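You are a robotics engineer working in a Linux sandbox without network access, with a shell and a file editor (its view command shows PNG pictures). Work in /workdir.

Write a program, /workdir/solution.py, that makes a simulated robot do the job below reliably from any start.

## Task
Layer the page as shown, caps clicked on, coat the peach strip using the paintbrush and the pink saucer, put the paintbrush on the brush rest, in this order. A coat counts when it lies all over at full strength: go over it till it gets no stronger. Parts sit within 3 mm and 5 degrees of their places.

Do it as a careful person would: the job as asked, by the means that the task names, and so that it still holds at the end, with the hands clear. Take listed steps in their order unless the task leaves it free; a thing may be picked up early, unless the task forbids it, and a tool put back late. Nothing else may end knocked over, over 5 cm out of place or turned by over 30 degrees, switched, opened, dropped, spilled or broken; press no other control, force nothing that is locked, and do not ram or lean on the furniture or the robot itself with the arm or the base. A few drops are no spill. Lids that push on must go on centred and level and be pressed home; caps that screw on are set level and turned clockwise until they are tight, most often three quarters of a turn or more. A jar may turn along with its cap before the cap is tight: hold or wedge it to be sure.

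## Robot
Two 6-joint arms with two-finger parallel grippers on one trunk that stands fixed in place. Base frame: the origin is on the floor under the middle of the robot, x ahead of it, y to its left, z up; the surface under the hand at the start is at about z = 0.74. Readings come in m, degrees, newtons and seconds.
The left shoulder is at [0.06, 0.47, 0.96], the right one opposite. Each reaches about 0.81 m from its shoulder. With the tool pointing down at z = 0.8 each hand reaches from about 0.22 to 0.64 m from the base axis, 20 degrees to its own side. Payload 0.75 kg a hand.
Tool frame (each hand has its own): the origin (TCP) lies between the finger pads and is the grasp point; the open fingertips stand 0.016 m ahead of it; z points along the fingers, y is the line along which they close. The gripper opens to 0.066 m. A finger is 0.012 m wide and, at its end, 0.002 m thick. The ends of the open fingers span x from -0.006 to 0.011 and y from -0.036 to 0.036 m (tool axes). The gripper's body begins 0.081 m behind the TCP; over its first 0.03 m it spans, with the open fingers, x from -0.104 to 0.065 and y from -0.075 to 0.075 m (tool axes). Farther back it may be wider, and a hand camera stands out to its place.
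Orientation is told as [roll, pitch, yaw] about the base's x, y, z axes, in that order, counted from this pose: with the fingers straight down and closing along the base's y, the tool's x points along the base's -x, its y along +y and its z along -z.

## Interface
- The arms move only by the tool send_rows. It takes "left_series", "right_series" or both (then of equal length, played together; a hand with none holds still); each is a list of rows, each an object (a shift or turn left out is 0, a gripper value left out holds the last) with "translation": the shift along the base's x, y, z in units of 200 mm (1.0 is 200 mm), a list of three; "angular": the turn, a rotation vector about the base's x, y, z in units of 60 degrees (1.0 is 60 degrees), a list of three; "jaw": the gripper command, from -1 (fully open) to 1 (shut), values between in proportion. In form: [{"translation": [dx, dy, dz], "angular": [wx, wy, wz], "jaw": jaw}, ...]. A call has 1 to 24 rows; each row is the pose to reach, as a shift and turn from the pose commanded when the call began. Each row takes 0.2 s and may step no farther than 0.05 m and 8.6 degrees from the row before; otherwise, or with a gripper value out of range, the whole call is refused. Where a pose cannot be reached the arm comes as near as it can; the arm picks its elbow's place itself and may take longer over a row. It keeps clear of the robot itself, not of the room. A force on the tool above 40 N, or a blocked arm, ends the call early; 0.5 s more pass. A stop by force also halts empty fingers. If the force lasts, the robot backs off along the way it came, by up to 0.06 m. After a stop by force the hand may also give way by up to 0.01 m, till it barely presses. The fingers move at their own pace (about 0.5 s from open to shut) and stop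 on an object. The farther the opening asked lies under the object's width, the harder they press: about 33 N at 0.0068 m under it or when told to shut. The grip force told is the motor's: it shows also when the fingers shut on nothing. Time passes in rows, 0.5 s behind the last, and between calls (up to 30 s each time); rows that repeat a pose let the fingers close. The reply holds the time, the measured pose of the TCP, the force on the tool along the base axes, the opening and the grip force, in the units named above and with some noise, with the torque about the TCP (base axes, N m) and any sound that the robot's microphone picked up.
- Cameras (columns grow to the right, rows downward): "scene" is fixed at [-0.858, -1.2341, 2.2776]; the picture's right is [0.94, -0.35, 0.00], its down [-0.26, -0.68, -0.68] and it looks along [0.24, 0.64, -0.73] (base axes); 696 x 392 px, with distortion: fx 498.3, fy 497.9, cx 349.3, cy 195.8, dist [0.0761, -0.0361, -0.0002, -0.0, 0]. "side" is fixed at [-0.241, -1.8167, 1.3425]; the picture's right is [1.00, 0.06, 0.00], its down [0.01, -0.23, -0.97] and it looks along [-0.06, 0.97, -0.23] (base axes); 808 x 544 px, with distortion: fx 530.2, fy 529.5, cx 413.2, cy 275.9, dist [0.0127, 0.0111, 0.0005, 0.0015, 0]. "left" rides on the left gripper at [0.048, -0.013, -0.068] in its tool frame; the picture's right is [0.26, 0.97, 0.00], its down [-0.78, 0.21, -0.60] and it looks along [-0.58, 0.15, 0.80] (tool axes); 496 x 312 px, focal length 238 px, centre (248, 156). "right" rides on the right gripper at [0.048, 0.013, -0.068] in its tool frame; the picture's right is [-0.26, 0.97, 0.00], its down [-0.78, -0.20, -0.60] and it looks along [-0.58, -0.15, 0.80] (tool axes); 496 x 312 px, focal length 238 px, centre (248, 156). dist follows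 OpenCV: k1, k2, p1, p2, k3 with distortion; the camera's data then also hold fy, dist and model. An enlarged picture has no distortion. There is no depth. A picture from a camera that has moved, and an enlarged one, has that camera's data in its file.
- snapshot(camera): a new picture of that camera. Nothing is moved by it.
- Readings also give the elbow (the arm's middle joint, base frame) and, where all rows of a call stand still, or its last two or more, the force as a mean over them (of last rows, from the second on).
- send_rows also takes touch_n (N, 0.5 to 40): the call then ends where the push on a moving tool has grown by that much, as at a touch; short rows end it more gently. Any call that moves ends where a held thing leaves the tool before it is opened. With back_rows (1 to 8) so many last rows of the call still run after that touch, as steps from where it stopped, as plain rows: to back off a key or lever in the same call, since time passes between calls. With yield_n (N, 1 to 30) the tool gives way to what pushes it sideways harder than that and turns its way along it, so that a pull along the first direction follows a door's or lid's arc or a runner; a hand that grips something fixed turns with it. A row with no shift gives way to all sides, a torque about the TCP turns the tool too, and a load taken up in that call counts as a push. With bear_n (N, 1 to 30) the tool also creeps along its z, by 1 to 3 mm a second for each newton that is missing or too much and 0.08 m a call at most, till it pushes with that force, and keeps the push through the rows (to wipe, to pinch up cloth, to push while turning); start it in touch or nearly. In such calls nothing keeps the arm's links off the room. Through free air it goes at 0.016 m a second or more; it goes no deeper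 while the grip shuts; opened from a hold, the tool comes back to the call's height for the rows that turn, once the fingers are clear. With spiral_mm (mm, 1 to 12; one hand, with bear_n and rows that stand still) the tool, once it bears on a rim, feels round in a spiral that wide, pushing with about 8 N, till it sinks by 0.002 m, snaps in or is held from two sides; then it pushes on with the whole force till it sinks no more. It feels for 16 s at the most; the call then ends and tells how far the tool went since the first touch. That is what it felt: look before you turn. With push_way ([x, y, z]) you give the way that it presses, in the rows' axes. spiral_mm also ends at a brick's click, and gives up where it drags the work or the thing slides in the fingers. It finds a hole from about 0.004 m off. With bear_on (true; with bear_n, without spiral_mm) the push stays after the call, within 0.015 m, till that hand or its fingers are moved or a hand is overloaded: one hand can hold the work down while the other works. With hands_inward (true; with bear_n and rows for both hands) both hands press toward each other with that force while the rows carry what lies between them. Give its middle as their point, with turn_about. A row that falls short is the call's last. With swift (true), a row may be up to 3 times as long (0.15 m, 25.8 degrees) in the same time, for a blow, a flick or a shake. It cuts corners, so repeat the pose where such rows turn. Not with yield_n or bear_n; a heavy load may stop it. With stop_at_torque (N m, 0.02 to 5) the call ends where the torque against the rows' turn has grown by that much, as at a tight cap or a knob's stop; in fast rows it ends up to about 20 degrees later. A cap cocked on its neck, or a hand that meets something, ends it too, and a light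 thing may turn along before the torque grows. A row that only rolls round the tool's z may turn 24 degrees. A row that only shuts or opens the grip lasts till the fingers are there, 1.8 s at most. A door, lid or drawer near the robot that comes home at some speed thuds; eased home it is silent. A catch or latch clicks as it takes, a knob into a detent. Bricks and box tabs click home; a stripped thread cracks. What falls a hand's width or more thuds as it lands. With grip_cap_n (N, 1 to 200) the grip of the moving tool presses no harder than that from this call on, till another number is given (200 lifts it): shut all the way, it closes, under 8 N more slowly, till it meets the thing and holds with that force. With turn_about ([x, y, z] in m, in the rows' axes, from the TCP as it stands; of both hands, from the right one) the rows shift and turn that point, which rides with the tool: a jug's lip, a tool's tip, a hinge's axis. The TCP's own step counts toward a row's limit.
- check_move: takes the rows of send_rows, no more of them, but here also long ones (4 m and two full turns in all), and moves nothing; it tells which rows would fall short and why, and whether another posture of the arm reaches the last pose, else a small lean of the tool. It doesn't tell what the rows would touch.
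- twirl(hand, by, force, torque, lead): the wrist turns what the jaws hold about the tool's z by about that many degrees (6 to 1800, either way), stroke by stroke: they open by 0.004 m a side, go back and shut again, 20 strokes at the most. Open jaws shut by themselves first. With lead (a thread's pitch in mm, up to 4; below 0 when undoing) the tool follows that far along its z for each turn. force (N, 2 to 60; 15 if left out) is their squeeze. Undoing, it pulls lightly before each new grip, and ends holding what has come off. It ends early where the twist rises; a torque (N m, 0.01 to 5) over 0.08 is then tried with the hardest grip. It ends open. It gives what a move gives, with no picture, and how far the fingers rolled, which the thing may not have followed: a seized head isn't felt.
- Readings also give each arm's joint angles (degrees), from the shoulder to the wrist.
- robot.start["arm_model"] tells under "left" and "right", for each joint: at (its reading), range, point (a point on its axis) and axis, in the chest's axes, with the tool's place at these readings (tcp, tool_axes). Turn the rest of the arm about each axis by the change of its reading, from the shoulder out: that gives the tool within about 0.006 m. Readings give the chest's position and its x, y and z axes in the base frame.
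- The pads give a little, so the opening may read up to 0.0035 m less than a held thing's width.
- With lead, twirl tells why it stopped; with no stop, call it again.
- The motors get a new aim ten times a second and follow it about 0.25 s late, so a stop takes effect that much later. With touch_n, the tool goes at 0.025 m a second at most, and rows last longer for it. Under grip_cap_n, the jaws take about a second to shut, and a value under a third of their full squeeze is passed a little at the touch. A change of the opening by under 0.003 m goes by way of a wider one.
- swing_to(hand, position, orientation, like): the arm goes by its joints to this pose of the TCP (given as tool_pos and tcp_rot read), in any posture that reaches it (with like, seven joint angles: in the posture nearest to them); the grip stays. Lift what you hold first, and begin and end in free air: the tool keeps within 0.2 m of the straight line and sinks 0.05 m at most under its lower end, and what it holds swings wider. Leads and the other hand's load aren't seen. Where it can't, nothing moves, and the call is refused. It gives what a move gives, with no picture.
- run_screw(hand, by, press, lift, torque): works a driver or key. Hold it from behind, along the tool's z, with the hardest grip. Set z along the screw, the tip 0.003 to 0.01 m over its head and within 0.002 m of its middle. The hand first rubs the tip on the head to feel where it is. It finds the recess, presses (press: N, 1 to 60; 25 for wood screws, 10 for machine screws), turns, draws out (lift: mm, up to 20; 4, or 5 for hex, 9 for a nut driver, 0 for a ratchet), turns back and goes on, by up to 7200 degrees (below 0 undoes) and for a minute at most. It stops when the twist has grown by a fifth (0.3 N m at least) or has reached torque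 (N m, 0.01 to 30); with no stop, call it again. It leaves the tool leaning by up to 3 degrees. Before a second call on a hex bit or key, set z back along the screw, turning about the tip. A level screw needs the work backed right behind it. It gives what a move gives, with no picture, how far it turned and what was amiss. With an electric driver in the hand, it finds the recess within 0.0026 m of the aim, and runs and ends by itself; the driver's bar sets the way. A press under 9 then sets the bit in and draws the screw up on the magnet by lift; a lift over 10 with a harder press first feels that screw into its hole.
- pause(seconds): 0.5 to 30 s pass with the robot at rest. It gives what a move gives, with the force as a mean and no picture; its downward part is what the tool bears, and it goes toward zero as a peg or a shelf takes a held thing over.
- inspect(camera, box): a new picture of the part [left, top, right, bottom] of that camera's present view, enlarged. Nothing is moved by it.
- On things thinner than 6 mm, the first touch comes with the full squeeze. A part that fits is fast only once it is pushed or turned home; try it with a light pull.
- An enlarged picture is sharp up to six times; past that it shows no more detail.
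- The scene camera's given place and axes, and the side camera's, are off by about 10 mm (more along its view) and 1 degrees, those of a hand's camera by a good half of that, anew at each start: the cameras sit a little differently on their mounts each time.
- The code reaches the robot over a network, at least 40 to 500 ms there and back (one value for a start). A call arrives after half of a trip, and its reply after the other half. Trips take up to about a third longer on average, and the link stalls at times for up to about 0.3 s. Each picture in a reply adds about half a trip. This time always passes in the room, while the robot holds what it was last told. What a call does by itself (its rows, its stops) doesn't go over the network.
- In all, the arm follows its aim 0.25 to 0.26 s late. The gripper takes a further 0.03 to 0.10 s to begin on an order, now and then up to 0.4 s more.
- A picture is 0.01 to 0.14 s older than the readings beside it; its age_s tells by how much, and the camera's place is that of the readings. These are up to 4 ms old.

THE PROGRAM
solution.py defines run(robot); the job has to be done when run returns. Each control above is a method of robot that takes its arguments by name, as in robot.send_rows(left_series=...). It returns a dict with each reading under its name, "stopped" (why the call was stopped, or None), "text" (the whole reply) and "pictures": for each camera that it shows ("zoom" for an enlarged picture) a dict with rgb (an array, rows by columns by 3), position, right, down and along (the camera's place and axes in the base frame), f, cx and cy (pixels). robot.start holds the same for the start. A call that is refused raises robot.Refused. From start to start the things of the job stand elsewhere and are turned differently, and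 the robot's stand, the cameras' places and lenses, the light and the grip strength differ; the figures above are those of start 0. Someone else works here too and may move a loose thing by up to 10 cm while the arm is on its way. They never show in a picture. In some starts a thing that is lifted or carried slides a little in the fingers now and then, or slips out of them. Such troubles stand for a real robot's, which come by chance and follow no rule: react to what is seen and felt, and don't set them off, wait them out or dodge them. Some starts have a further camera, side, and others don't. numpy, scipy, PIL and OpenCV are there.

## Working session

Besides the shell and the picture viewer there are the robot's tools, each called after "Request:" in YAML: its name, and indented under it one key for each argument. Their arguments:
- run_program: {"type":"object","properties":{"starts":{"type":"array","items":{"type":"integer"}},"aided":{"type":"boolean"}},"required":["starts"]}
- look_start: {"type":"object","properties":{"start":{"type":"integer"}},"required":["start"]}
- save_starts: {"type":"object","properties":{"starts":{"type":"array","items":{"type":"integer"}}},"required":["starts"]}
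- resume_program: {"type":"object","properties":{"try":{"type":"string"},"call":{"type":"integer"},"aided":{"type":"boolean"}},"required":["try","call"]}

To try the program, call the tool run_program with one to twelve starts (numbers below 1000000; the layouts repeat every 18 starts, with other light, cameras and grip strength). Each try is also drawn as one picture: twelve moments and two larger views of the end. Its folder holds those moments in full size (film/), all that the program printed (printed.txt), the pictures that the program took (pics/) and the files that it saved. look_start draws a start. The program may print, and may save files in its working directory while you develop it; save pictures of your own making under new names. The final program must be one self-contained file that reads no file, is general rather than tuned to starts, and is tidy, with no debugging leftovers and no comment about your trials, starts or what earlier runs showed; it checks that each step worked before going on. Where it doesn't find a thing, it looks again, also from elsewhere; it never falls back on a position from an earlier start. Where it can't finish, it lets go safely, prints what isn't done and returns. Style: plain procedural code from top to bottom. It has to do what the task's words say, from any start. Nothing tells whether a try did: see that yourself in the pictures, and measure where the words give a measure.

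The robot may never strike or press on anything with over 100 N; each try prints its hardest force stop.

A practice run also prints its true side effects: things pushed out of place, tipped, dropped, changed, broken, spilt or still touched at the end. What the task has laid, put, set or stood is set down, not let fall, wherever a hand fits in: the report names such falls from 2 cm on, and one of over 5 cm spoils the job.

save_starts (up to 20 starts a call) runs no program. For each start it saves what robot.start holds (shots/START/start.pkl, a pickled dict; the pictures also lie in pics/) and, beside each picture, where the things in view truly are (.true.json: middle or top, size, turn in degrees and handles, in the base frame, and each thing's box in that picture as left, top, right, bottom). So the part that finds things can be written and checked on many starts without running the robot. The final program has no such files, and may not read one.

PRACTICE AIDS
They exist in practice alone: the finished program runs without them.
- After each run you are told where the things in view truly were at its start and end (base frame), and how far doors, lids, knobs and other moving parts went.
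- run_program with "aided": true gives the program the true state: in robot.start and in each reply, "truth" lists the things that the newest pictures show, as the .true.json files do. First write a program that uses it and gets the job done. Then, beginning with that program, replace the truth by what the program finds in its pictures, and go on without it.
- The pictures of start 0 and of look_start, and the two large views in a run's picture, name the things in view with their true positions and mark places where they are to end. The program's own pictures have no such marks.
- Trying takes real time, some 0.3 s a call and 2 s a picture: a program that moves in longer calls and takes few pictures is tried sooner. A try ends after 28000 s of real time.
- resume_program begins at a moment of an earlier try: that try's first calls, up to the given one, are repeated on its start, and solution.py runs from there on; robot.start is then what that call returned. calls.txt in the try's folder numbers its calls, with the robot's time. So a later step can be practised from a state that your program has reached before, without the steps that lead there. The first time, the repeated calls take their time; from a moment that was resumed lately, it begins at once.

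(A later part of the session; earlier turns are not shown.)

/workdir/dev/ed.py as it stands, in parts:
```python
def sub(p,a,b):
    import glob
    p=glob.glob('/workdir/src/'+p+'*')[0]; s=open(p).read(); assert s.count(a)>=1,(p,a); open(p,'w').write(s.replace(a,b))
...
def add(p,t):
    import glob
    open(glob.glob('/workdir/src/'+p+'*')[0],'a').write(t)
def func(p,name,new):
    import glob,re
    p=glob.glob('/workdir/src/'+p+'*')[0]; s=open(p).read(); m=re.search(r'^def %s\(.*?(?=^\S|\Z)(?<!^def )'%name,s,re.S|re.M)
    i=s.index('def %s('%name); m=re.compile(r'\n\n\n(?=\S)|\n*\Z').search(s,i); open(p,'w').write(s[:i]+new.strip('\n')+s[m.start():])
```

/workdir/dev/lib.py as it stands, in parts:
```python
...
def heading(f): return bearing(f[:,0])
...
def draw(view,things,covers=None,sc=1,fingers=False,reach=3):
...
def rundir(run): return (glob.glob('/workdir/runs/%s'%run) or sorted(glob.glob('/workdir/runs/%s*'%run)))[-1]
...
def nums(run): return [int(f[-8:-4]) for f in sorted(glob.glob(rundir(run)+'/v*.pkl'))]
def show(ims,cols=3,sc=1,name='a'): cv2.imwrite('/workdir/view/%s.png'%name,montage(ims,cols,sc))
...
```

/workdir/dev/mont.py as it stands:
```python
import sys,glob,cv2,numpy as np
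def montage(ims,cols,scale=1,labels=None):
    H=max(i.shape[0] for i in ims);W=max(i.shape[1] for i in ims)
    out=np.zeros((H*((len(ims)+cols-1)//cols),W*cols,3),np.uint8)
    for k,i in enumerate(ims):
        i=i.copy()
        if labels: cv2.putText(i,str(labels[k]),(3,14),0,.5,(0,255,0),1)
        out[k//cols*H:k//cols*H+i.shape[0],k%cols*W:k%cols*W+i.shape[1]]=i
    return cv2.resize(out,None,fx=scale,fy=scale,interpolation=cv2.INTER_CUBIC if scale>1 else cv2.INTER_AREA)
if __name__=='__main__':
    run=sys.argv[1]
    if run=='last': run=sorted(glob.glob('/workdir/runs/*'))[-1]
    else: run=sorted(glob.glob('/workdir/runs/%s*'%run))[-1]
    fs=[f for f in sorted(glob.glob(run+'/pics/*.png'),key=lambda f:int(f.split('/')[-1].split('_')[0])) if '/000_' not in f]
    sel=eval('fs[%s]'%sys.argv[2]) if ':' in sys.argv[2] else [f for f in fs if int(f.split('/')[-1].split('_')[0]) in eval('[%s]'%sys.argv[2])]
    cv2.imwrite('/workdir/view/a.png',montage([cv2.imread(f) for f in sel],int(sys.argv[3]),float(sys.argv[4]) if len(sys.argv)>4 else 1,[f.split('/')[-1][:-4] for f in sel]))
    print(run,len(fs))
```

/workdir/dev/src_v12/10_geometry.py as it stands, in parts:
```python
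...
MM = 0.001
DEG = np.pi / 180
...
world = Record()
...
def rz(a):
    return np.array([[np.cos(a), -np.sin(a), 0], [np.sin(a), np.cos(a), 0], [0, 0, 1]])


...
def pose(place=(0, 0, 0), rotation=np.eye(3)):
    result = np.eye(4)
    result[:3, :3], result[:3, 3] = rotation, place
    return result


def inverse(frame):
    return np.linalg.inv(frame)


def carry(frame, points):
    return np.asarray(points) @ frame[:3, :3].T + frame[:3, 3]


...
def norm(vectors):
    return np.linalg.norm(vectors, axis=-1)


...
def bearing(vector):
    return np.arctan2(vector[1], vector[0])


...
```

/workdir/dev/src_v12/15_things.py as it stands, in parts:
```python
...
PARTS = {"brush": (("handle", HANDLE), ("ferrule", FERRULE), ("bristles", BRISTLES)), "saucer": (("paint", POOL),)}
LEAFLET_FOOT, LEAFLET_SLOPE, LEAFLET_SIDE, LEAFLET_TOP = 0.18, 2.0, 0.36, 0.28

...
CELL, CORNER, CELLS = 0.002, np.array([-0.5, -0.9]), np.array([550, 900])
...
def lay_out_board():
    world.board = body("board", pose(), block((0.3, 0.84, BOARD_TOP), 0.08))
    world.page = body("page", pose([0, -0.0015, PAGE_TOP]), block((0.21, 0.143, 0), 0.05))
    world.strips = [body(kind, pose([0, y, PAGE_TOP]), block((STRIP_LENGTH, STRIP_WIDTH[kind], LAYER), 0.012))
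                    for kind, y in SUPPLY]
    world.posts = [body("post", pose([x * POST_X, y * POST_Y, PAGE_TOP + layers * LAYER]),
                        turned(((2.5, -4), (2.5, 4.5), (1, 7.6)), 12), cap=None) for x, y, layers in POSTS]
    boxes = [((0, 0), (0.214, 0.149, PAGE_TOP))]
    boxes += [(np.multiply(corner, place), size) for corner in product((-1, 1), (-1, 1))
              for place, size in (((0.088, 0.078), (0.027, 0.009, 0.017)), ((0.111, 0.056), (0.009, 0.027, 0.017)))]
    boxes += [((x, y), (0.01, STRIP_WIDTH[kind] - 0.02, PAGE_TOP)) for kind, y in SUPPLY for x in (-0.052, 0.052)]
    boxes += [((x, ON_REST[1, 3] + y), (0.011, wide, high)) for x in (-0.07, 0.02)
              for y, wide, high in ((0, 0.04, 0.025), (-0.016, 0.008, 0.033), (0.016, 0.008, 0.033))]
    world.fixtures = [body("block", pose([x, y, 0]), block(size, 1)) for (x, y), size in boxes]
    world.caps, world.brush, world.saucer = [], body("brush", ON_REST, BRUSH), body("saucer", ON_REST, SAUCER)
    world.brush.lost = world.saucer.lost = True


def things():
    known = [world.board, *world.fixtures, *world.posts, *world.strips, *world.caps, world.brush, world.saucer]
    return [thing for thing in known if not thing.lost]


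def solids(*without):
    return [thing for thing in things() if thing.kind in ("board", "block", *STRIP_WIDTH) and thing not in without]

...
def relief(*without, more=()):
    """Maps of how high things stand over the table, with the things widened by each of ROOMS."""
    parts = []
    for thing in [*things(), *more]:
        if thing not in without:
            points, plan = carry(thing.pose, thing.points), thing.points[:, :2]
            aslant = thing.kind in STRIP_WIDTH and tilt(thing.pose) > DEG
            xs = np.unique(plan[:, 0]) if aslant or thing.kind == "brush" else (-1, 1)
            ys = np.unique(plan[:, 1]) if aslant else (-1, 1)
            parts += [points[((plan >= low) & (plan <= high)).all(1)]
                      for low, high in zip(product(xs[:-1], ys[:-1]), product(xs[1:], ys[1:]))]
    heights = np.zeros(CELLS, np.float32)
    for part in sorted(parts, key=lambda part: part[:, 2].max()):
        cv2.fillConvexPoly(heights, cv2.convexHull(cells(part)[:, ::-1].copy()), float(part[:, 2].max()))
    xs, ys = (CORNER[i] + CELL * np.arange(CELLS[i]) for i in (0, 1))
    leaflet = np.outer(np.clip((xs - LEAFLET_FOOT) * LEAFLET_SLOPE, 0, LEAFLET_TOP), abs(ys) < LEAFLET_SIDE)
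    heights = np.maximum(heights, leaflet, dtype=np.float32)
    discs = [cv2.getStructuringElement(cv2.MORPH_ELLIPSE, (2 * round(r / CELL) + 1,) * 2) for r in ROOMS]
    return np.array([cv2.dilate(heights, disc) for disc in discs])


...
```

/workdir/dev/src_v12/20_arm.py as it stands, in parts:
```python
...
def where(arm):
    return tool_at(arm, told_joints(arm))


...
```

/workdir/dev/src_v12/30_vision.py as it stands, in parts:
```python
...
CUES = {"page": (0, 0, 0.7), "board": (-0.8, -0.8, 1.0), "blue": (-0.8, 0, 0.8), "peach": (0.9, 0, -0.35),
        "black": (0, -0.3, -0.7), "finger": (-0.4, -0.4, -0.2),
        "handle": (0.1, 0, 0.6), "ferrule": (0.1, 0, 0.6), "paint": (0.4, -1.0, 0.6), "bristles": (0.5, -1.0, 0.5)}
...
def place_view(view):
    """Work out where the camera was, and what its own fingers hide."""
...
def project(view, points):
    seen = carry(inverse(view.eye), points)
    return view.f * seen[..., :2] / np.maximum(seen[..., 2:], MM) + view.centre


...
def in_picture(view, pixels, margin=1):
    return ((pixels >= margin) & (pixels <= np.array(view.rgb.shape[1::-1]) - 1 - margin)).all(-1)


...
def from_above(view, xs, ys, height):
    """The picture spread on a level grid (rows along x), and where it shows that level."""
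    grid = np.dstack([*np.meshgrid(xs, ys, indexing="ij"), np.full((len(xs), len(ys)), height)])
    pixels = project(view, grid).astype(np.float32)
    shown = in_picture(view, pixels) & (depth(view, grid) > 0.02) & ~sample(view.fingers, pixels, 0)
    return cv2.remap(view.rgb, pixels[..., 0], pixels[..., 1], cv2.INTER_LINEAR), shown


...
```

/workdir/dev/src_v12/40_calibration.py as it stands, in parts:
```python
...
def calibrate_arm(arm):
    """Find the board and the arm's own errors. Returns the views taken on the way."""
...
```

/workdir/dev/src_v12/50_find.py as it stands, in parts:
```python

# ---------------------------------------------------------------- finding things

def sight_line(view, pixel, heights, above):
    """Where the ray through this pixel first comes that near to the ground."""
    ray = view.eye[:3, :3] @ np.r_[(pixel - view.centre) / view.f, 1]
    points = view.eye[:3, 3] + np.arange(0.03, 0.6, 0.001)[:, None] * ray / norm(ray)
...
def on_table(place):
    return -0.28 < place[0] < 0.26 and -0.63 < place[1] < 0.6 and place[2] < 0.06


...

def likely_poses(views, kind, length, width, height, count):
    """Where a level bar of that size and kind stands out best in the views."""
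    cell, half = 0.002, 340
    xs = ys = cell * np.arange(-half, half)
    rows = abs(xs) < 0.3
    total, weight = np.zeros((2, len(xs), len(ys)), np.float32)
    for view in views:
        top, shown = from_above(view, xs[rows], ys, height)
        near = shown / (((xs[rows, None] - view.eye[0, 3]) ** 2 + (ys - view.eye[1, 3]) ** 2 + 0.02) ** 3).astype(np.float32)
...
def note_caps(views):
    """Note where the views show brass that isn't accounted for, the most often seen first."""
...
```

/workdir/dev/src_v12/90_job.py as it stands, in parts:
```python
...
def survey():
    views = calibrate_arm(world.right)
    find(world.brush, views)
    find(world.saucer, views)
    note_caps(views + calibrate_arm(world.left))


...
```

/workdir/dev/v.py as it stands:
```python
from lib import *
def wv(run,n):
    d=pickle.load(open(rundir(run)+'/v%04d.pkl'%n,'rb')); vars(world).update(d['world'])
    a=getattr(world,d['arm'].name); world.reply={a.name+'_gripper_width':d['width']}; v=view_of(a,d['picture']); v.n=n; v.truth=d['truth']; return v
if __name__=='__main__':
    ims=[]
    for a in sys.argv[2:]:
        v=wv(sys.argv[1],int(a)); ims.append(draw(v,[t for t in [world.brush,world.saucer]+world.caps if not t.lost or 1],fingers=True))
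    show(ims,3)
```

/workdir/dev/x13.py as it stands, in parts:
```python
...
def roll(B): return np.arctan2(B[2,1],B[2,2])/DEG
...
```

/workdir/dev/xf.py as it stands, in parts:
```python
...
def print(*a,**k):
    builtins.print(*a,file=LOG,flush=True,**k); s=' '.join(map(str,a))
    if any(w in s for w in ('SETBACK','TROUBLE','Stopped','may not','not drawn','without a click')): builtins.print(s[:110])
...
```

View /workdir/view/a.png

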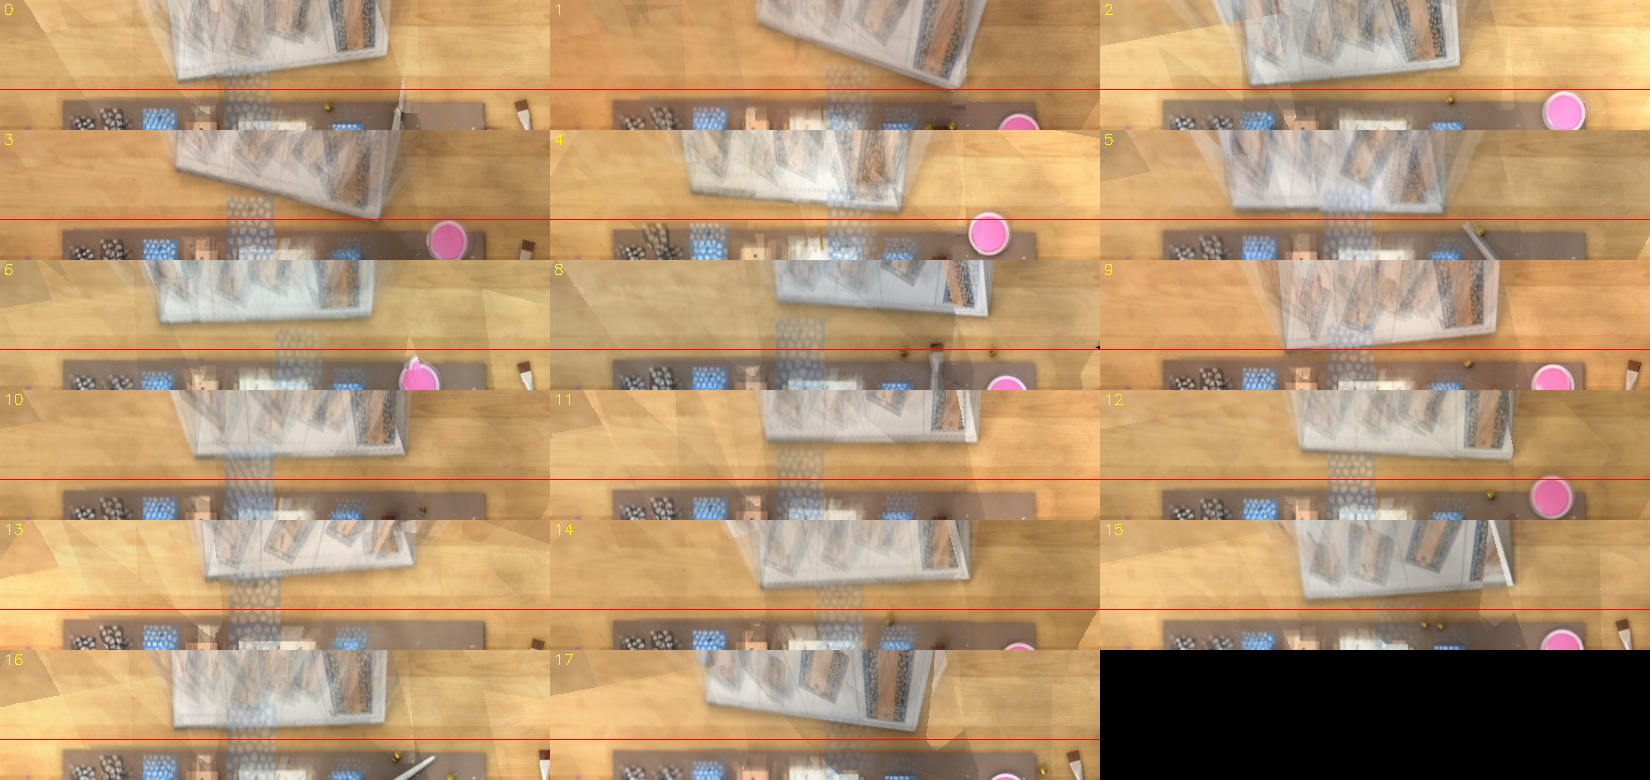

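```bash
cd /workdir; cat src/20_arm.py | sed -n 60,330p; cat dev/ed.py
```

```text
    picture, base = world.robot.start["pictures"][name], np.array([0.06, -0.47 * side, 0.96])
    arm = Record(name=name, side=side, base=base, offsets=np.zeros(6), shoulder=base - TABLE_HEIGHT * UP, sightings=[],
                 command=None, seen_mount=None, jaw=WIDEST, held=None, grip=None,
                 focal=picture["f"], size=np.array(picture["rgb"].shape[1::-1]), balance=np.ones(3, np.float32))
    arm.mount = arm.told_mount = inverse(told_pose(arm)) @ camera_pose(picture)
    return arm


def told_pose(arm):
    angles = world.reply[arm.name + "_tcp_rot"]
    return pose(world.reply[arm.name + "_tool_pos"], Rotation.from_euler("xyz", angles, degrees=True).as_matrix() @ DOWN)


def told_joints(arm):
    return backward(arm.side, shifted(told_pose(arm), -arm.base))


def tool_at(arm, q):
    """Where the tool truly is at these joint readings."""
    return shifted(forward(arm.side, q + arm.offsets), arm.shoulder)


def joints_for(arm, tool):
    return backward(arm.side, shifted(tool, -arm.shoulder)) - arm.offsets


def where(arm):
    return tool_at(arm, told_joints(arm))


def opening(arm):
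    return world.reply[arm.name + "_gripper_width"]


def push(arm):
    """The upward force on the tool."""
    return world.reply[arm.name + "_ft_force"][2]


def note(reply):
    """Keep the newest readings, and all sounds in their order."""
    world.reply = reply
    world.sounds += re.findall(r"\w+", " ".join(re.findall(r"^heard: (.*)", reply["text"], re.MULTILINE)))


def slack(arm, tool):
    """How far the joints are from their limits at this pose; negative where it can't be reached."""
    q = joints_for(arm, tool)
    wrist = norm(tool[:3, 3] - HAND * tool[:3, 2] - arm.shoulder)
    spare = min((q - JOINT_LOW).min(), (JOINT_HIGH - q).min(), (LONGEST - wrist) * 10)
    if spare > 0:
        hand = carry(shifted(forward(arm.side, q), arm.base), HAND_BODY)
        spare = min(spare, 15 * np.maximum(hand[:, 0] - TRUNK_FRONT, hand[:, 2] - TRUNK_TOP).min())
    return spare


def command_for(arm, q, way=0):
    """The command that brings the joints to q against their sag and their friction, moving that way."""
    upper, fore = np.sin(q[1] + ELBOW_BEND), np.sin(q[1] + q[2])
    sag = np.array([0, -0.6 * upper - 0.85 * fore, -0.5 * fore, 0, -0.15, 0]) * DEG
    return shifted(forward(arm.side, q + sag + way * FRICTION), arm.base)


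def swing(arm, q):
    """Go to these joint readings by an absolute move, after which the command is known exactly."""
    arm.command = command_for(arm, q)
    angles = Rotation.from_matrix(arm.command[:3, :3] @ DOWN).as_euler("xyz", degrees=True)
    try:
        note(world.robot.swing_to(hand=arm.name, position=arm.command[:3, 3].tolist(), orientation=angles.tolist(),
                                  like=np.insert(q / DEG, 2, 0).tolist()))
    except world.robot.Refused:
        arm.command = told_pose(arm)


def send(arm, commands, **options):
    """Play these commands as rows. A row that the arm falls short of is passed over."""
    shortfalls = 0
    while commands:
        rows = []
        for command in commands:
            rows += between(rows[-1] if rows else arm.command, command, 0.048, 8.3 * DEG)
        series = [{"translation": ((row[:3, 3] - arm.command[:3, 3]) / 0.2).tolist(),
                   "angular": (turn_vector(row[:3, :3] @ arm.command[:3, :3].T) / (60 * DEG)).tolist(),
                   "jaw": 1 - 2 * arm.jaw / WIDEST} for row in rows[:24]]
        note(world.robot.send_rows(**{arm.name + "_series": series}, **options))
        stopped, short = world.reply["stopped"], re.search(r"out of reach.*?rows? (\d+)", world.reply["text"])
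        arm.command, commands = rows[len(series) - 1], rows[int(short[1]) if short else 24:]
        if stopped or short:
            swing(arm, told_joints(arm))
        if arm.held and opening(arm) < WIDTH[arm.held.kind] - 0.007:
            arm.held.pose, arm.held.lost, arm.held = where(arm) @ inverse(arm.grip), True, None
            raise Setback("something has slipped from the fingers")
        shortfalls += bool(short)
        if stopped or shortfalls > 6:
            raise Setback(stopped or "the arm falls short")


def follow(arm, path, **options):
    """Run through these joint readings, one to a row, and come to rest at the last."""
    commands, last, way = [], told_joints(arm), np.zeros(6)
    for q in path:
        way = np.where(abs(q - last) > 0.02 * DEG, np.sign(q - last), way)
        commands.append(command_for(arm, q, way))
        last = q
    send(arm, commands + [commands[-1], command_for(arm, last, AT_REST)], **options)


def move(arm, *goals, step=0.03, **options):
    """Move the tool through these poses along straight lines."""
    path, last = [], where(arm)
    for goal in goals:
        path += [joints_for(arm, tool) for tool in between(last, goal, step, 6 * DEG)]
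        last = goal
    follow(arm, path, **options)


def laden_hand(arm):
    """Points all over the hand and what it holds, in the tool's frame."""
    points = hand_points(max(arm.jaw, opening(arm)))
    return np.vstack([points, carry(inverse(arm.grip), arm.held.points)]) if arm.held else points


def travel(arm, goal, step=0.035):
    """Go to goal just above all that stands in the way, turning the joints evenly."""
    heights, points = relief(arm.held)[-1].clip(LOOSE_HEIGHT) * bool(arm.sightings), laden_hand(arm)

    def lift(tool):
        return max(0, HEADROOM - height_over(heights, carry(tool, points)).min())

    start = where(arm)
    first, last = (joints_for(arm, within_reach(arm, shifted(end, lift(end) * UP))) for end in (start, goal))
    count = int(abs(last - first) @ [0.8, 0.8, 0.6, 0.4, 0.4, 0.2] / 0.008) + 2
    tools = [tool_at(arm, q) for q in np.linspace(first, last, count)]
    lifts = uniform_filter1d(maximum_filter1d([lift(tool) for tool in tools], 13), 7)
    tools = [within_reach(arm, shifted(tool, by * UP)) for tool, by in zip(tools, lifts)]
    path = between(start, tools[0], step, 6 * DEG) + tools[:1] * int(tools[0][2, 3] > start[2, 3] + 5 * MM)
    for tool in tools[1:-1]:
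        gap = difference(path[-1], tool)
        if norm(gap[:3]) > 0.8 * step or norm(gap[3:]) > 6 * DEG:
            path.append(tool)
    path += tools[-1:] * int(tools[-1][2, 3] > goal[2, 3] + 5 * MM) + tools[-1:] + between(tools[-1], goal, step, 6 * DEG)
    follow(arm, [joints_for(arm, tool) for tool in path])


def within_reach(arm, tool):
    """The pose, drawn toward the shoulder if the arm is too short for it."""
    wrist = tool[:3, 3] - HAND * tool[:3, 2] - arm.shoulder
    most = np.sqrt(max(LONGEST ** 2 - wrist[2] ** 2, 0.01))
    return shifted(tool, wrist * [1, 1, 0] * min(0, most / norm(wrist[:2]) - 1))


def park(arm):
    rest = hand_pose(arm.shoulder + [0.24, 0.02 * arm.side, 0.02])
    if norm(where(arm)[:3, 3] - rest[:3, 3]) > 0.03:
        travel(arm, rest)


def make_way(arm):
    """Send the other arm home, unless it watches this one paint."""
    if arm.held is not world.brush:
        park(world.left if arm is world.right else world.right)


def off_by(arm, goal, points):
    """How far these points of the tool are from their places, sideways or (counting less) in height."""
    gaps = carry(goal, points) - carry(where(arm), points)
    return max(norm(gaps[:, :2]).max(), abs(gaps[:, 2]).max() * HEIGHT_WEIGHT)


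def settle(arm, goal, within=0.8 * MM, points=((0, 0, 0),), tries=6):
    """Edge toward goal till these points of the tool are that near. Returns how near they are.

    The joint that lifts the upper arm sticks, so the others do the fine work. A touch ends it.
    """
    def misses(q):
        tool = tool_at(arm, q)
        return np.r_[((carry(goal, points) - carry(tool, points)) * [1, 1, HEIGHT_WEIGHT]).ravel(), difference(tool, goal)[3:] * 0.03]

    first = None
    for _ in range(tries):
        if off_by(arm, goal, points) < within or push(arm) > TOUCH:
            break
        q = told_joints(arm)
        if abs(joints_for(arm, goal) - q)[1] > 0.6 * DEG:
            move(arm, goal)
            first = None
            continue
        if first is None:
            first, change, way = backward(arm.side, shifted(arm.command, -arm.base)), np.zeros(6), np.zeros(6)
        slopes = np.array([misses(q) - misses(q + step) for step in np.diag([1, 0, 1, 1, 1, 1]) * 1e-4]).T / 1e-4
        step = np.linalg.solve(slopes.T @ slopes + np.eye(6) * 0.03 ** 2, slopes.T @ misses(q))
        moving = abs(step) * norm(slopes.T) > 0.15 * MM
        change += moving * (step + 0.6 * FRICTION * (np.sign(step) - way))
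        way = np.where(moving, np.sign(step), way)
        change[1] = -np.clip(change[2] + change[4], -0.6 * DEG, 0.6 * DEG)
        send(arm, [shifted(forward(arm.side, first + change), arm.base)])
    return off_by(arm, goal, points)


def press(arm, goal, force):
    """Go down to goal and push straight down there with about that force."""
    q = joints_for(arm, goal)
    down = -levers(arm.side, q)[:, 2]
    send(arm, [command_for(arm, q + down * force / STIFFNESS, np.sign(down) * (abs(down) > 0.05))] * 4)


def ease_off(arm):
    """Stop pushing, and stay where the hand is."""
    send(arm, [command_for(arm, told_joints(arm), AT_REST)])


def set_jaw(arm, width, force=None):
    arm.jaw = float(np.clip(width, 0, WIDEST))
    send(arm, [arm.command], **({"grip_cap_n": force} if force else {}))
    return opening(arm)

def sub(p,a,b):
    import glob
    p=glob.glob('/workdir/src/'+p+'*')[0]; s=open(p).read(); assert s.count(a)>=1,(p,a); open(p,'w').write(s.replace(a,b))
def cut(p,a):
    import glob
    p=glob.glob('/workdir/src/'+p+'*')[0]; s=open(p).read(); open(p,'w').write(s[:s.index(a)])
def add(p,t):
    import glob
    open(glob.glob('/workdir/src/'+p+'*')[0],'a').write(t)
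def func(p,name,new):
    import glob,re
    p=glob.glob('/workdir/src/'+p+'*')[0]; s=open(p).read(); m=re.search(r'^def %s\(.*?(?=^\S|\Z)(?<!^def )'%name,s,re.S|re.M)
    i=s.index('def %s('%name); m=re.compile(r'\n\n\n(?=\S)|\n*\Z').search(s,i); open(p,'w').write(s[:i]+new.strip('\n')+s[m.start():])
```

```bash
cd /workdir; cat src/87_paint.py; python - <<'E'
import cv2,numpy as np,glob
ims=[]
for r in sorted(glob.glob('/workdir/runs/097_*')):
    if r.endswith('206'): continue
    import json
    fs=sorted(glob.glob(r+'/pics/*_zoom.png'))
    cam=[(f,json.load(open(f[:-3]+'json'))) for f in fs]
    print(r,len(fs),list(cam[-1][1].keys()) if r.endswith('200') else '')
E
```

```text
# ---------------------------------------------------------------- painting

PAINT_TOP, STROKE_END, STROKE_LANES = PAGE_TOP + 3 * LAYER, 0.058, (-13 * MM, 10 * MM)
STROKE_SINKS, STROKE_SWING = np.array([3.5, 12]) * MM, np.array([0.8, 0, 0, 0, 0, 0]) * DEG
PATCHES, FULL_STRENGTH = np.linspace(-0.063, 0.063, 7), 0.75
MOST_ROUNDS, MOST_CREEP = 20, 14 * DEG


def aim_brush(place, grip, yaws, slopes, heights):
    """The best pose of the brush's tip at that place, with the tool's pose as seen from the tip."""
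    aims, hold = [], pose(-BRUSH_TIP) @ grip
    points = np.vstack([hand_points(WIDTH["brush"]), carry(inverse(grip), HANDLE)])
    for yaw, slope in product(yaws, slopes):
        tip = brush_pose(place, yaw * DEG, slope * DEG)
        score = ease(world.right, tip @ hold, points, heights) - abs(yaw - yaws[0]) / 150 - abs(slope - slopes[0]) / 25
        aims.append(Record(score=score, tip=tip, hold=hold))
    return best(aims)


def stroke_ends(grip, heights):
    """The aims of the brush at the far and the near end of the strip; None for one that is out of reach."""
    return [aim_brush([x, 0, PAINT_TOP - STROKE_SINKS.mean()], grip, yaws, (35, 30, 25, 21), heights)
            for x, yaws in ((STROKE_END, (50, 40, 60, 30, 70)), (-STROKE_END, (70, 80, 60, 90, 50)))]


def painting_grips(heights):
    """Deep grips with which the strip is in reach and the brush can be laid on its rest, however the handle gives way.

    The middle of the handle is the firmer hold; its end serves where the strip is too far for that.
    """
    grips = brush_grips((-0.017, -0.076), (50, 45, 38, 30), DEEP)
    for grip, roll in product(grips, (-30, 0, 30)):
        tool = rolled(grip.tool @ pose(rotation=ry(8 * DEG)), roll)
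        needs = [stroke_ends(tool, heights)[0], plan_laying(ON_REST, tool, heights)]
        grip.score += sum(need.score if need else -7 for need in needs) / 3 + 30 * grip.x
    return [grip for grip in grips if grip.score > max(grip.score for grip in grips) - 0.8]


def take_for_painting():
    """Take the brush deep between the fingers. For that it has to lie high: on its rest, or else on the supports."""
    brush = world.brush
    for _ in range(6):
        seek(brush)
        heights, flat = relief(brush), abs(brush.pose[2, 2]) > np.cos(15 * DEG)
        plan = flat and best(rate_grips(brush.pose, painting_grips(heights), heights))
        if plan:
            return take(plan)
        plan = flat and best(rate_grips(brush.pose, carrying_grips(heights), heights))
        if plan:
            take(plan)
            show_brush()
            lay_brush(ON_SUPPORTS)
        else:
            move_brush_aside()
    raise Trouble("the paintbrush can't be gripped for painting")


def watch_page():
    """Bring the left hand to where its camera sees, between the fingers, the whole page and what is held beside it."""
    arm = world.left
    post = within_reach(arm, hand_pose([2.5 * arm.mount[1, 3], 0.24, 0.22], -90 * DEG, 8 * DEG))
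    if norm(where(arm)[:3, 3] - post[:3, 3]) > 0.02:
        arm.jaw = WIDEST
        travel(arm, post)


def rough_grip(view, grip):
    """The grip, slid along the handle and turned between the pads till bristles and handle match the view best."""
    slips = np.array(list(product(range(-20, 21, 2), np.arange(-35, 35.1, 0.5))))
    grips = np.array([shifted(grip, [x * MM, 0, 0]) @ pose(rotation=ry(by * DEG)) for x, by in slips])
    frames, top = where(world.right) @ inverse(grips), np.median(cue(view, "bristles")) + 40

    def seen(kind, xs, zs=0):
        points = np.stack(np.broadcast_arrays(xs, 0, zs), axis=1) * MM
        return sample(cue(view, kind), project(view, [carry(frame, points) for frame in frames]))

    inside, around = seen("bristles", (98, 102, 106, 110)), seen("bristles", (90, 125, 107, 107), (0, 0, -16, 16))
    match = inside.clip(max=top).mean(1) - around.clip(max=top).max(1) + 0.1 * seen("handle", (40, 50, 70, 80)).mean(1)
    return grips[np.argmax(match - 0.15 * abs(slips[:, 1]))]


def show_brush():
    """Let the left camera find how the brush sits in the fingers. Returns whether there is paint on the bristles.

    The handle has six sides, and under load it rolls till two of them lie against the pads.
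    """
    arm = world.right
    unrolled = centred(arm.grip, 0)
    travel(arm, within_reach(arm, brush_pose([0.03, -0.11, 0.06], 20 * DEG, 25 * DEG) @ pose(-BRUSH_TIP) @ unrolled))
    watch_page()
    sight(look(world.left))
    view = look(world.left, carry(where(arm) @ inverse(arm.grip), [0.1, 0, 0]), 0.2)
    unrolled = rough_grip(view, unrolled)
    fit_grip(arm, view, [rolled(unrolled, roll) for roll in (0, -30, 30)], inverse(unrolled) @ pose([unrolled[0, 3], 0, 0]),
             np.array([2 * MM, 1.2 * MM, 1.5 * MM, 3 * DEG, 2 * DEG, 0.7 * DEG]))
    inside = fill(np.zeros(view.fingers.shape, np.uint8), view, carry(world.brush.pose, BRISTLES)) > 0
    arm.grip = centred(arm.grip, 30 * np.clip(round(roll_of(arm.grip) / 30), -1, 1))
    return np.sum(cue(view, "paint")[inside] > 30) > 0.25 * inside.sum()


def shades():
    """How light the coat is against the bare ends of the strip, in patches along either edge."""
    view = look(world.left, [0, 0, PAINT_TOP], 0.26)
    coated, bare = (from_above(view, xs, np.r_[-23:-13, 14:24] * MM, PAINT_TOP)[0][..., 1:].sum(-1)
                    for xs in (np.add.outer(PATCHES, np.arange(-7, 8) * MM).ravel(), np.r_[-97:-78, 79:98] * MM))
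    return cv2.resize(coated, (2, len(PATCHES)), interpolation=cv2.INTER_AREA) / np.percentile(bare, 65)


def dip(deeper):
    """Stand the bristles in the paint, and let them soak."""
    arm, saucer = world.right, world.saucer
    seek(saucer)
    doubt = np.r_[4 * MM, 4 * MM, 0.1 * MM, 0.3 * DEG, 0.3 * DEG, 0.1 * DEG]
    fit = locate([look_at(arm, saucer.pose[:3, 3], 0.21)], saucer, saucer.pose, doubt, 13)
    saucer.pose, saucer.lost = fit.pose, not fit.seen
    seek(saucer)
    pool = carry(saucer.pose, POOL).mean(0)
    yaws = bearing(pool - arm.shoulder) / DEG + np.r_[0:181:20, -20:-180:-20]
    aim = aim_brush(pool - deeper * UP, arm.grip, yaws, (78, 74, 70, 84, 90, 62, 54, 46), relief(world.brush, saucer))
    if not aim:
        raise Setback("the saucer is out of the brush's reach")
    travel(arm, shifted(aim.tip @ aim.hold, 0.02 * UP))
    move(arm, aim.tip @ aim.hold, step=0.006)
    note(world.robot.pause(seconds=3))
    move(arm, shifted(where(arm), HOVER * UP), step=0.012)


def stroke(chosen, deeper):
    """Brush with short strokes up one side of the strip and down the other, from the first chosen patch to the last.

    The brush gives way between the pads as it works, so the hand sinks all the while.
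    """
    arm = world.right
    far, near = stroke_ends(arm.grip, relief(world.brush))
    tips, goals = between(near.tip, far.tip, MM, DEG), []
    xs, ys = np.r_[PATCHES, PATCHES[::-1]], np.repeat(STROKE_LANES[::-1], len(PATCHES))
    first, last = np.flatnonzero(np.r_[chosen[:, 1], chosen[::-1, 0]])[[0, -1]]
    stations = np.arange(first - 1.5, last + 1.5, 0.3).clip(first, last)
    for station, sink in zip(stations, np.linspace(*STROKE_SINKS + deeper, len(stations))):
        x, y = (np.interp(station, range(len(xs)), values) for values in (xs, ys))
        tip = min(tips, key=lambda tip: abs(tip[0, 3] - x))
        goals.append(within_reach(arm, pose([tip[0, 3], y, PAINT_TOP - sink], tip[:3, :3]) @ far.hold))
    travel(arm, shifted(goals[0], 0.02 * UP))
    move(arm, goals[0], step=0.005)
    follow(arm, np.repeat([joints_for(arm, goal) + STROKE_SWING * (-1) ** i for i, goal in enumerate(goals)], 2, axis=0))
    move(arm, shifted(where(arm), HOVER * UP), step=0.012)


def held_well():
    """Whether the brush, which turns between the pads as it works, still sits well enough for a round of strokes."""
    arm = world.right
    return pitch_of(arm.source.grip) - pitch_of(arm.grip) < MOST_CREEP and all(stroke_ends(arm.grip, relief(world.brush)))


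def coat_strip():
    """Dip and brush till the coat is dark all along the strip and one more round over all of it leaves it no stronger."""
    idle = 0
    take_for_painting()
    show_brush()
    before = shades()
    world.bare = before if world.bare is None else world.bare
    while world.rounds < MOST_ROUNDS:
        world.rounds += 1
        if not held_well():
            lay_brush(ON_REST)
            take_for_painting()
            show_brush()
        dip(min(idle, 3) * 2 * MM)
        pale, wet = before / world.bare > FULL_STRENGTH, show_brush()
        if wet and not held_well():
            continue
        if wet:
            stroke(pale if pale.any() else ~pale, min(idle, 3) * 1.5 * MM)
            show_brush()
        now = shades()
        before, idle = now, idle + 1 if (before - now).max() < 0.04 else 0
        if wet and idle and not pale.any():
            return
    print("The coat may not be at full strength everywhere.")


def rest_brush():
    """Lay the brush on its rest, and once or twice more if it rolls off the middle."""
    brush = world.brush
    for _ in range(3):
        if not world.right.held:
            seek(brush)
            if lies_on(brush, ON_REST) and norm((brush.pose - ON_REST)[:2, 3]) < 2.8 * MM:
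                return
            take_for_painting()
            show_brush()
        lay_brush(ON_REST)
    if not lies_on(brush, ON_REST):
        raise Setback("the paintbrush doesn't lie on its rest")
/workdir/runs/097_start200 34 ['position', 'right', 'down', 'along', 'f', 'cx', 'cy', 'age_s']
/workdir/runs/097_start201 47 
/workdir/runs/097_start202 53 
/workdir/runs/097_start203 40 
/workdir/runs/097_start204 32 
/workdir/runs/097_start205 39 
/workdir/runs/097_start207 45 
/workdir/runs/097_start208 46 
/workdir/runs/097_start209 38 
/workdir/runs/097_start210 34 
/workdir/runs/097_start211 39 
```

```bash
cd /workdir/dev; cat > coats.py <<'E'
import cv2,numpy as np,glob,json,sys
from mont import montage
ims=[]
for r in sorted(glob.glob('/workdir/runs/%s_*'%sys.argv[1])):
    cam=[(f,json.load(open(f[:-3]+'json'))) for f in sorted(glob.glob(r+'/pics/*_zoom.png'))]
    left=[(f,c) for f,c in cam[-6:] if c['along'][1]<-0.3 and c['position'][2]>0.95]
    if not left: continue
    lo=min(c['f'] for f,c in left)
    f=[f for f,c in left if c['f']<lo*1.08][-1]
    im=cv2.resize(cv2.imread(f),(496,312)); cv2.putText(im,r[-3:]+' '+f.split('/')[-1][:3],(5,20),0,0.7,(0,255,0),2); ims.append(im)
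cv2.imwrite('/workdir/view/b.png',montage(ims,3,1))
E
python coats.py 097
python - <<'E'
from ed import *
sub('15','LEAFLET_FOOT, LEAFLET_SLOPE, LEAFLET_SIDE, LEAFLET_TOP = 0.18, 2.0, 0.36, 0.28','LEAFLET_WIDTH, LEAFLET_TOP, LEAFLET_SLOPE = 0.42, 0.28, 2.5')
sub('15','''    world.brush.lost = world.saucer.lost = True
''','''    world.brush.lost = world.saucer.lost = True
    place_leaflet(pose([0.185, 0, 0]), 0.72)


def place_leaflet(foot, width):
    """Note how high the leaflet that leans behind the board stands over the table, with a margin."""
    points = np.dstack([*np.indices(CELLS) * CELL + CORNER[:, None, None], np.zeros(CELLS)])
    back, across, _ = np.moveaxis(carry(inverse(foot), points), -1, 0)
    world.leaflet = np.float32(np.clip((back + 3 * MM) * LEAFLET_SLOPE, 0, LEAFLET_TOP) * (abs(across) < width / 2 + 0.012))
''')
sub('15','''    xs, ys = (CORNER[i] + CELL * np.arange(CELLS[i]) for i in (0, 1))
    leaflet = np.outer(np.clip((xs - LEAFLET_FOOT) * LEAFLET_SLOPE, 0, LEAFLET_TOP), abs(ys) < LEAFLET_SIDE)
    heights = np.maximum(heights, leaflet, dtype=np.float32)
''','''    heights = np.maximum(heights, world.leaflet)
''')
sub('30','"black": (0, -0.3, -0.7), "finger": (-0.4, -0.4, -0.2),','"black": (0, -0.3, -0.7), "finger": (-0.4, -0.4, -0.2), "leaflet": (-0.75, 0, 1.0),')
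func('50','likely_poses','''
def table_map(views, kind, height):
    """The cue for that kind of thing all over a level, from above; near views count more."""
    rows = abs(MAP_AXIS) < 0.3
    xs, ys = MAP_AXIS[rows], MAP_AXIS
    total, weight = np.zeros((2, len(ys), len(ys)), np.float32)
    for view in views:
        top, shown = from_above(view, xs, ys, height)
        near = shown / (((xs[:, None] - view.eye[0, 3]) ** 2 + (ys - view.eye[1, 3]) ** 2 + 0.02) ** 3).astype(np.float32)
        top = top @ np.float32(CUES[kind])
        total[rows] += near * (abs(top - cv2.blur(top, (7, 7))) if kind == "black" else top)
        weight[rows] += near
    return np.where(weight > 0, total / (weight + 1e-9), total.sum() / (weight.sum() + 1e-9)).astype(np.float32)


def turned_map(image, yaw):
    """A map of the table with its rows along that heading."""
    to_board = cv2.getRotationMatrix2D((len(image) // 2,) * 2, yaw / DEG, 1)
    return cv2.warpAffine(image, to_board, image.shape, flags=cv2.WARP_INVERSE_MAP | cv2.INTER_LINEAR, borderMode=cv2.BORDER_REPLICATE)


def find_leaflet(views):
    """Find the leaflet's foot, where wood gives way to white. If that isn't clear, all the room behind the board is kept out of."""
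    image, found, rows = table_map(views, "leaflet", 0), [], MAP_AXIS > 0.16
    for yaw in np.arange(-30, 31) * DEG:
        white = cv2.blur(turned_map(image, yaw), (round(LEAFLET_WIDTH / CELL), 5))
        _, step, _, (column, row) = cv2.minMaxLoc((np.roll(white, -3, 0) - np.roll(white, 3, 0))[rows])
        found.append((step, pose(rz(yaw) @ [MAP_AXIS[rows][row], MAP_AXIS[column], 0], rz(yaw))))
    step, foot = max(found, key=lambda pair: pair[0])
    if step > 35:
        place_leaflet(foot, LEAFLET_WIDTH)


def likely_poses(views, kind, length, width, height, count):
    """Where a level bar of that size and kind stands out best in the views."""
    image, long, wide, found = table_map(views, kind, height), round(length / CELL), round(width / CELL), []
    for yaw in np.arange(0, np.pi, 4 * DEG) if length > width else [0]:
        level = turned_map(image, yaw)
        sides, ends = cv2.blur(level, (3, long)), cv2.blur(level, (wide, 3))
        sides = np.maximum(np.roll(sides, wide // 2 + 4, 1), np.roll(sides, -(wide // 2) - 4, 1))
        ends = np.maximum(np.roll(ends, long // 2 + 4, 0), np.roll(ends, -(long // 2) - 4, 0))
        score = cv2.blur(level, (wide, long)) - 0.8 * sides - 0.2 * ends
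        for _ in range(count):
            _, best, _, (column, row) = cv2.minMaxLoc(score)
            cv2.circle(score, (column, row), 15, -np.inf, -1)
            found.append((best, pose(rz(yaw) @ [MAP_AXIS[row], MAP_AXIS[column], height], rz(yaw))))
    poses = []
    for _, frame in sorted(found, key=lambda pair: -pair[0]):
        if on_table(frame[:3, 3]) and all(norm(frame[:3, 3] - other[:3, 3]) > 0.03 for other in poses):
            poses.append(frame)
    return poses[:count]
''')
sub('50','''# ---------------------------------------------------------------- finding things
''','''# ---------------------------------------------------------------- finding things

MAP_AXIS = CELL * np.arange(-340, 340)

''')
sub('90','''    note_caps(views + calibrate_arm(world.left))
''','''    views += calibrate_arm(world.left)
    find_leaflet(views)
    note_caps(views)
''')
E
cat > t51.py <<'E'
from v import *
import os
runs=sorted(glob.glob('/workdir/runs/096_*'))+sorted(glob.glob('/workdir/runs/095_*'))+sorted(glob.glob('/workdir/runs/094_*'))
ims=[];ims2=[];done=set()
_pl=place_leaflet
def place_leaflet(f,w):
    global FOOT,STEP; FOOT=f; STEP=sys._getframe(1).f_locals.get('step'); _pl(f,w)
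for r in runs:
    s=int(r.split('start')[1]); r=os.path.basename(r)
    if r=='095_start133': continue
    n1=min(int(f.split('ckpt')[1][:-4]) for f in glob.glob(rundir(r)+'/ckpt*.pkl'))
    ns=[n for n in nums(r) if n<=n1]
    vs=[wv(r,n) for n in ns]
    vars(world).update(pickle.load(open(rundir(r)+'/ckpt%d.pkl'%n1,'rb')))
    for v in vs: v.arm=getattr(world,v.arm.name); place_view(v)
    vs=[v for v in vs if v.width>0.05]
    FOOT=None;t=time.time(); find_leaflet(vs)
    print(s%18,r,None if FOOT is None else (FOOT[:2,3].round(3),round(bearing(FOOT[:,0])/DEG),round(STEP)),'%.2f'%(time.time()-t))
    if FOOT is not None and s%18 not in done:
        done.add(s%18)
        v=max(vs,key=lambda v: in_picture(v,project(v,carry(FOOT,[[0,-.21,0],[0,.21,0],[.1,-.21,.2],[.1,.21,.2],[.05,-.21,.1],[0.05,.21,.1]]))).sum())
        im=draw(v,[])
        for sl,c in((2.0,(0,255,0)),(2.5,(0,0,255))):
            P=project(v,carry(FOOT,[[.27/sl,-.21,.27],[0,-.21,0],[0,.21,0],[.27/sl,.21,.27]])); cv2.polylines(im,[P.astype(np.int32)],False,c,1)
        ims.append(im)
show(ims[:15],3)
E
python t51.py | sort -n
```

```text
0 095_start126 None 0.35
0 096_start144 None 0.34
1 095_start127 None 0.36
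1 096_start145 None 0.35
2 095_start128 None 0.36
2 096_start146 None 0.34
3 095_start129 None 0.35
4 094_start112 None 0.35
4 095_start130 None 0.36
5 094_start113 None 0.34
5 095_start131 None 0.35
6 094_start114 None 0.36
6 095_start132 None 0.34
7 094_start115 None 0.35
7 096_start133 None 0.41
8 094_start116 None 0.35
8 095_start134 None 0.34
9 094_start117 None 0.34
9 095_start135 None 0.34
10 094_start118 None 0.36
10 096_start136 None 0.34
11 094_start119 None 0.37
11 096_start137 None 0.34
12 094_start120 None 0.38
12 096_start138 None 0.35
13 094_start121 None 0.37
13 096_start139 None 0.35
14 094_start122 None 0.35
14 096_start140 None 0.33
15 094_start123 None 0.37
15 096_start141 None 0.33
16 095_start124 None 0.34
16 096_start142 None 0.33
17 095_start125 None 0.35
17 096_start143 None 0.35Traceback (most recent call last):
  File "/workdir/dev/t51.py", line 26, in <module>
    show(ims[:15],3)
    ~~~~^^^^^^^^^^^^
  File "/workdir/dev/lib.py", line 23, in show
    def show(ims,cols=3,sc=1,name='a'): cv2.imwrite('/workdir/view/%s.png'%name,montage(ims,cols,sc))
                                                                                ~~~~~~~^^^^^^^^^^^^^
  File "/workdir/dev/mont.py", line 3, in montage
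    H=max(i.shape[0] for i in ims);W=max(i.shape[1] for i in ims)
ValueError: max() iterable argument is empty
```

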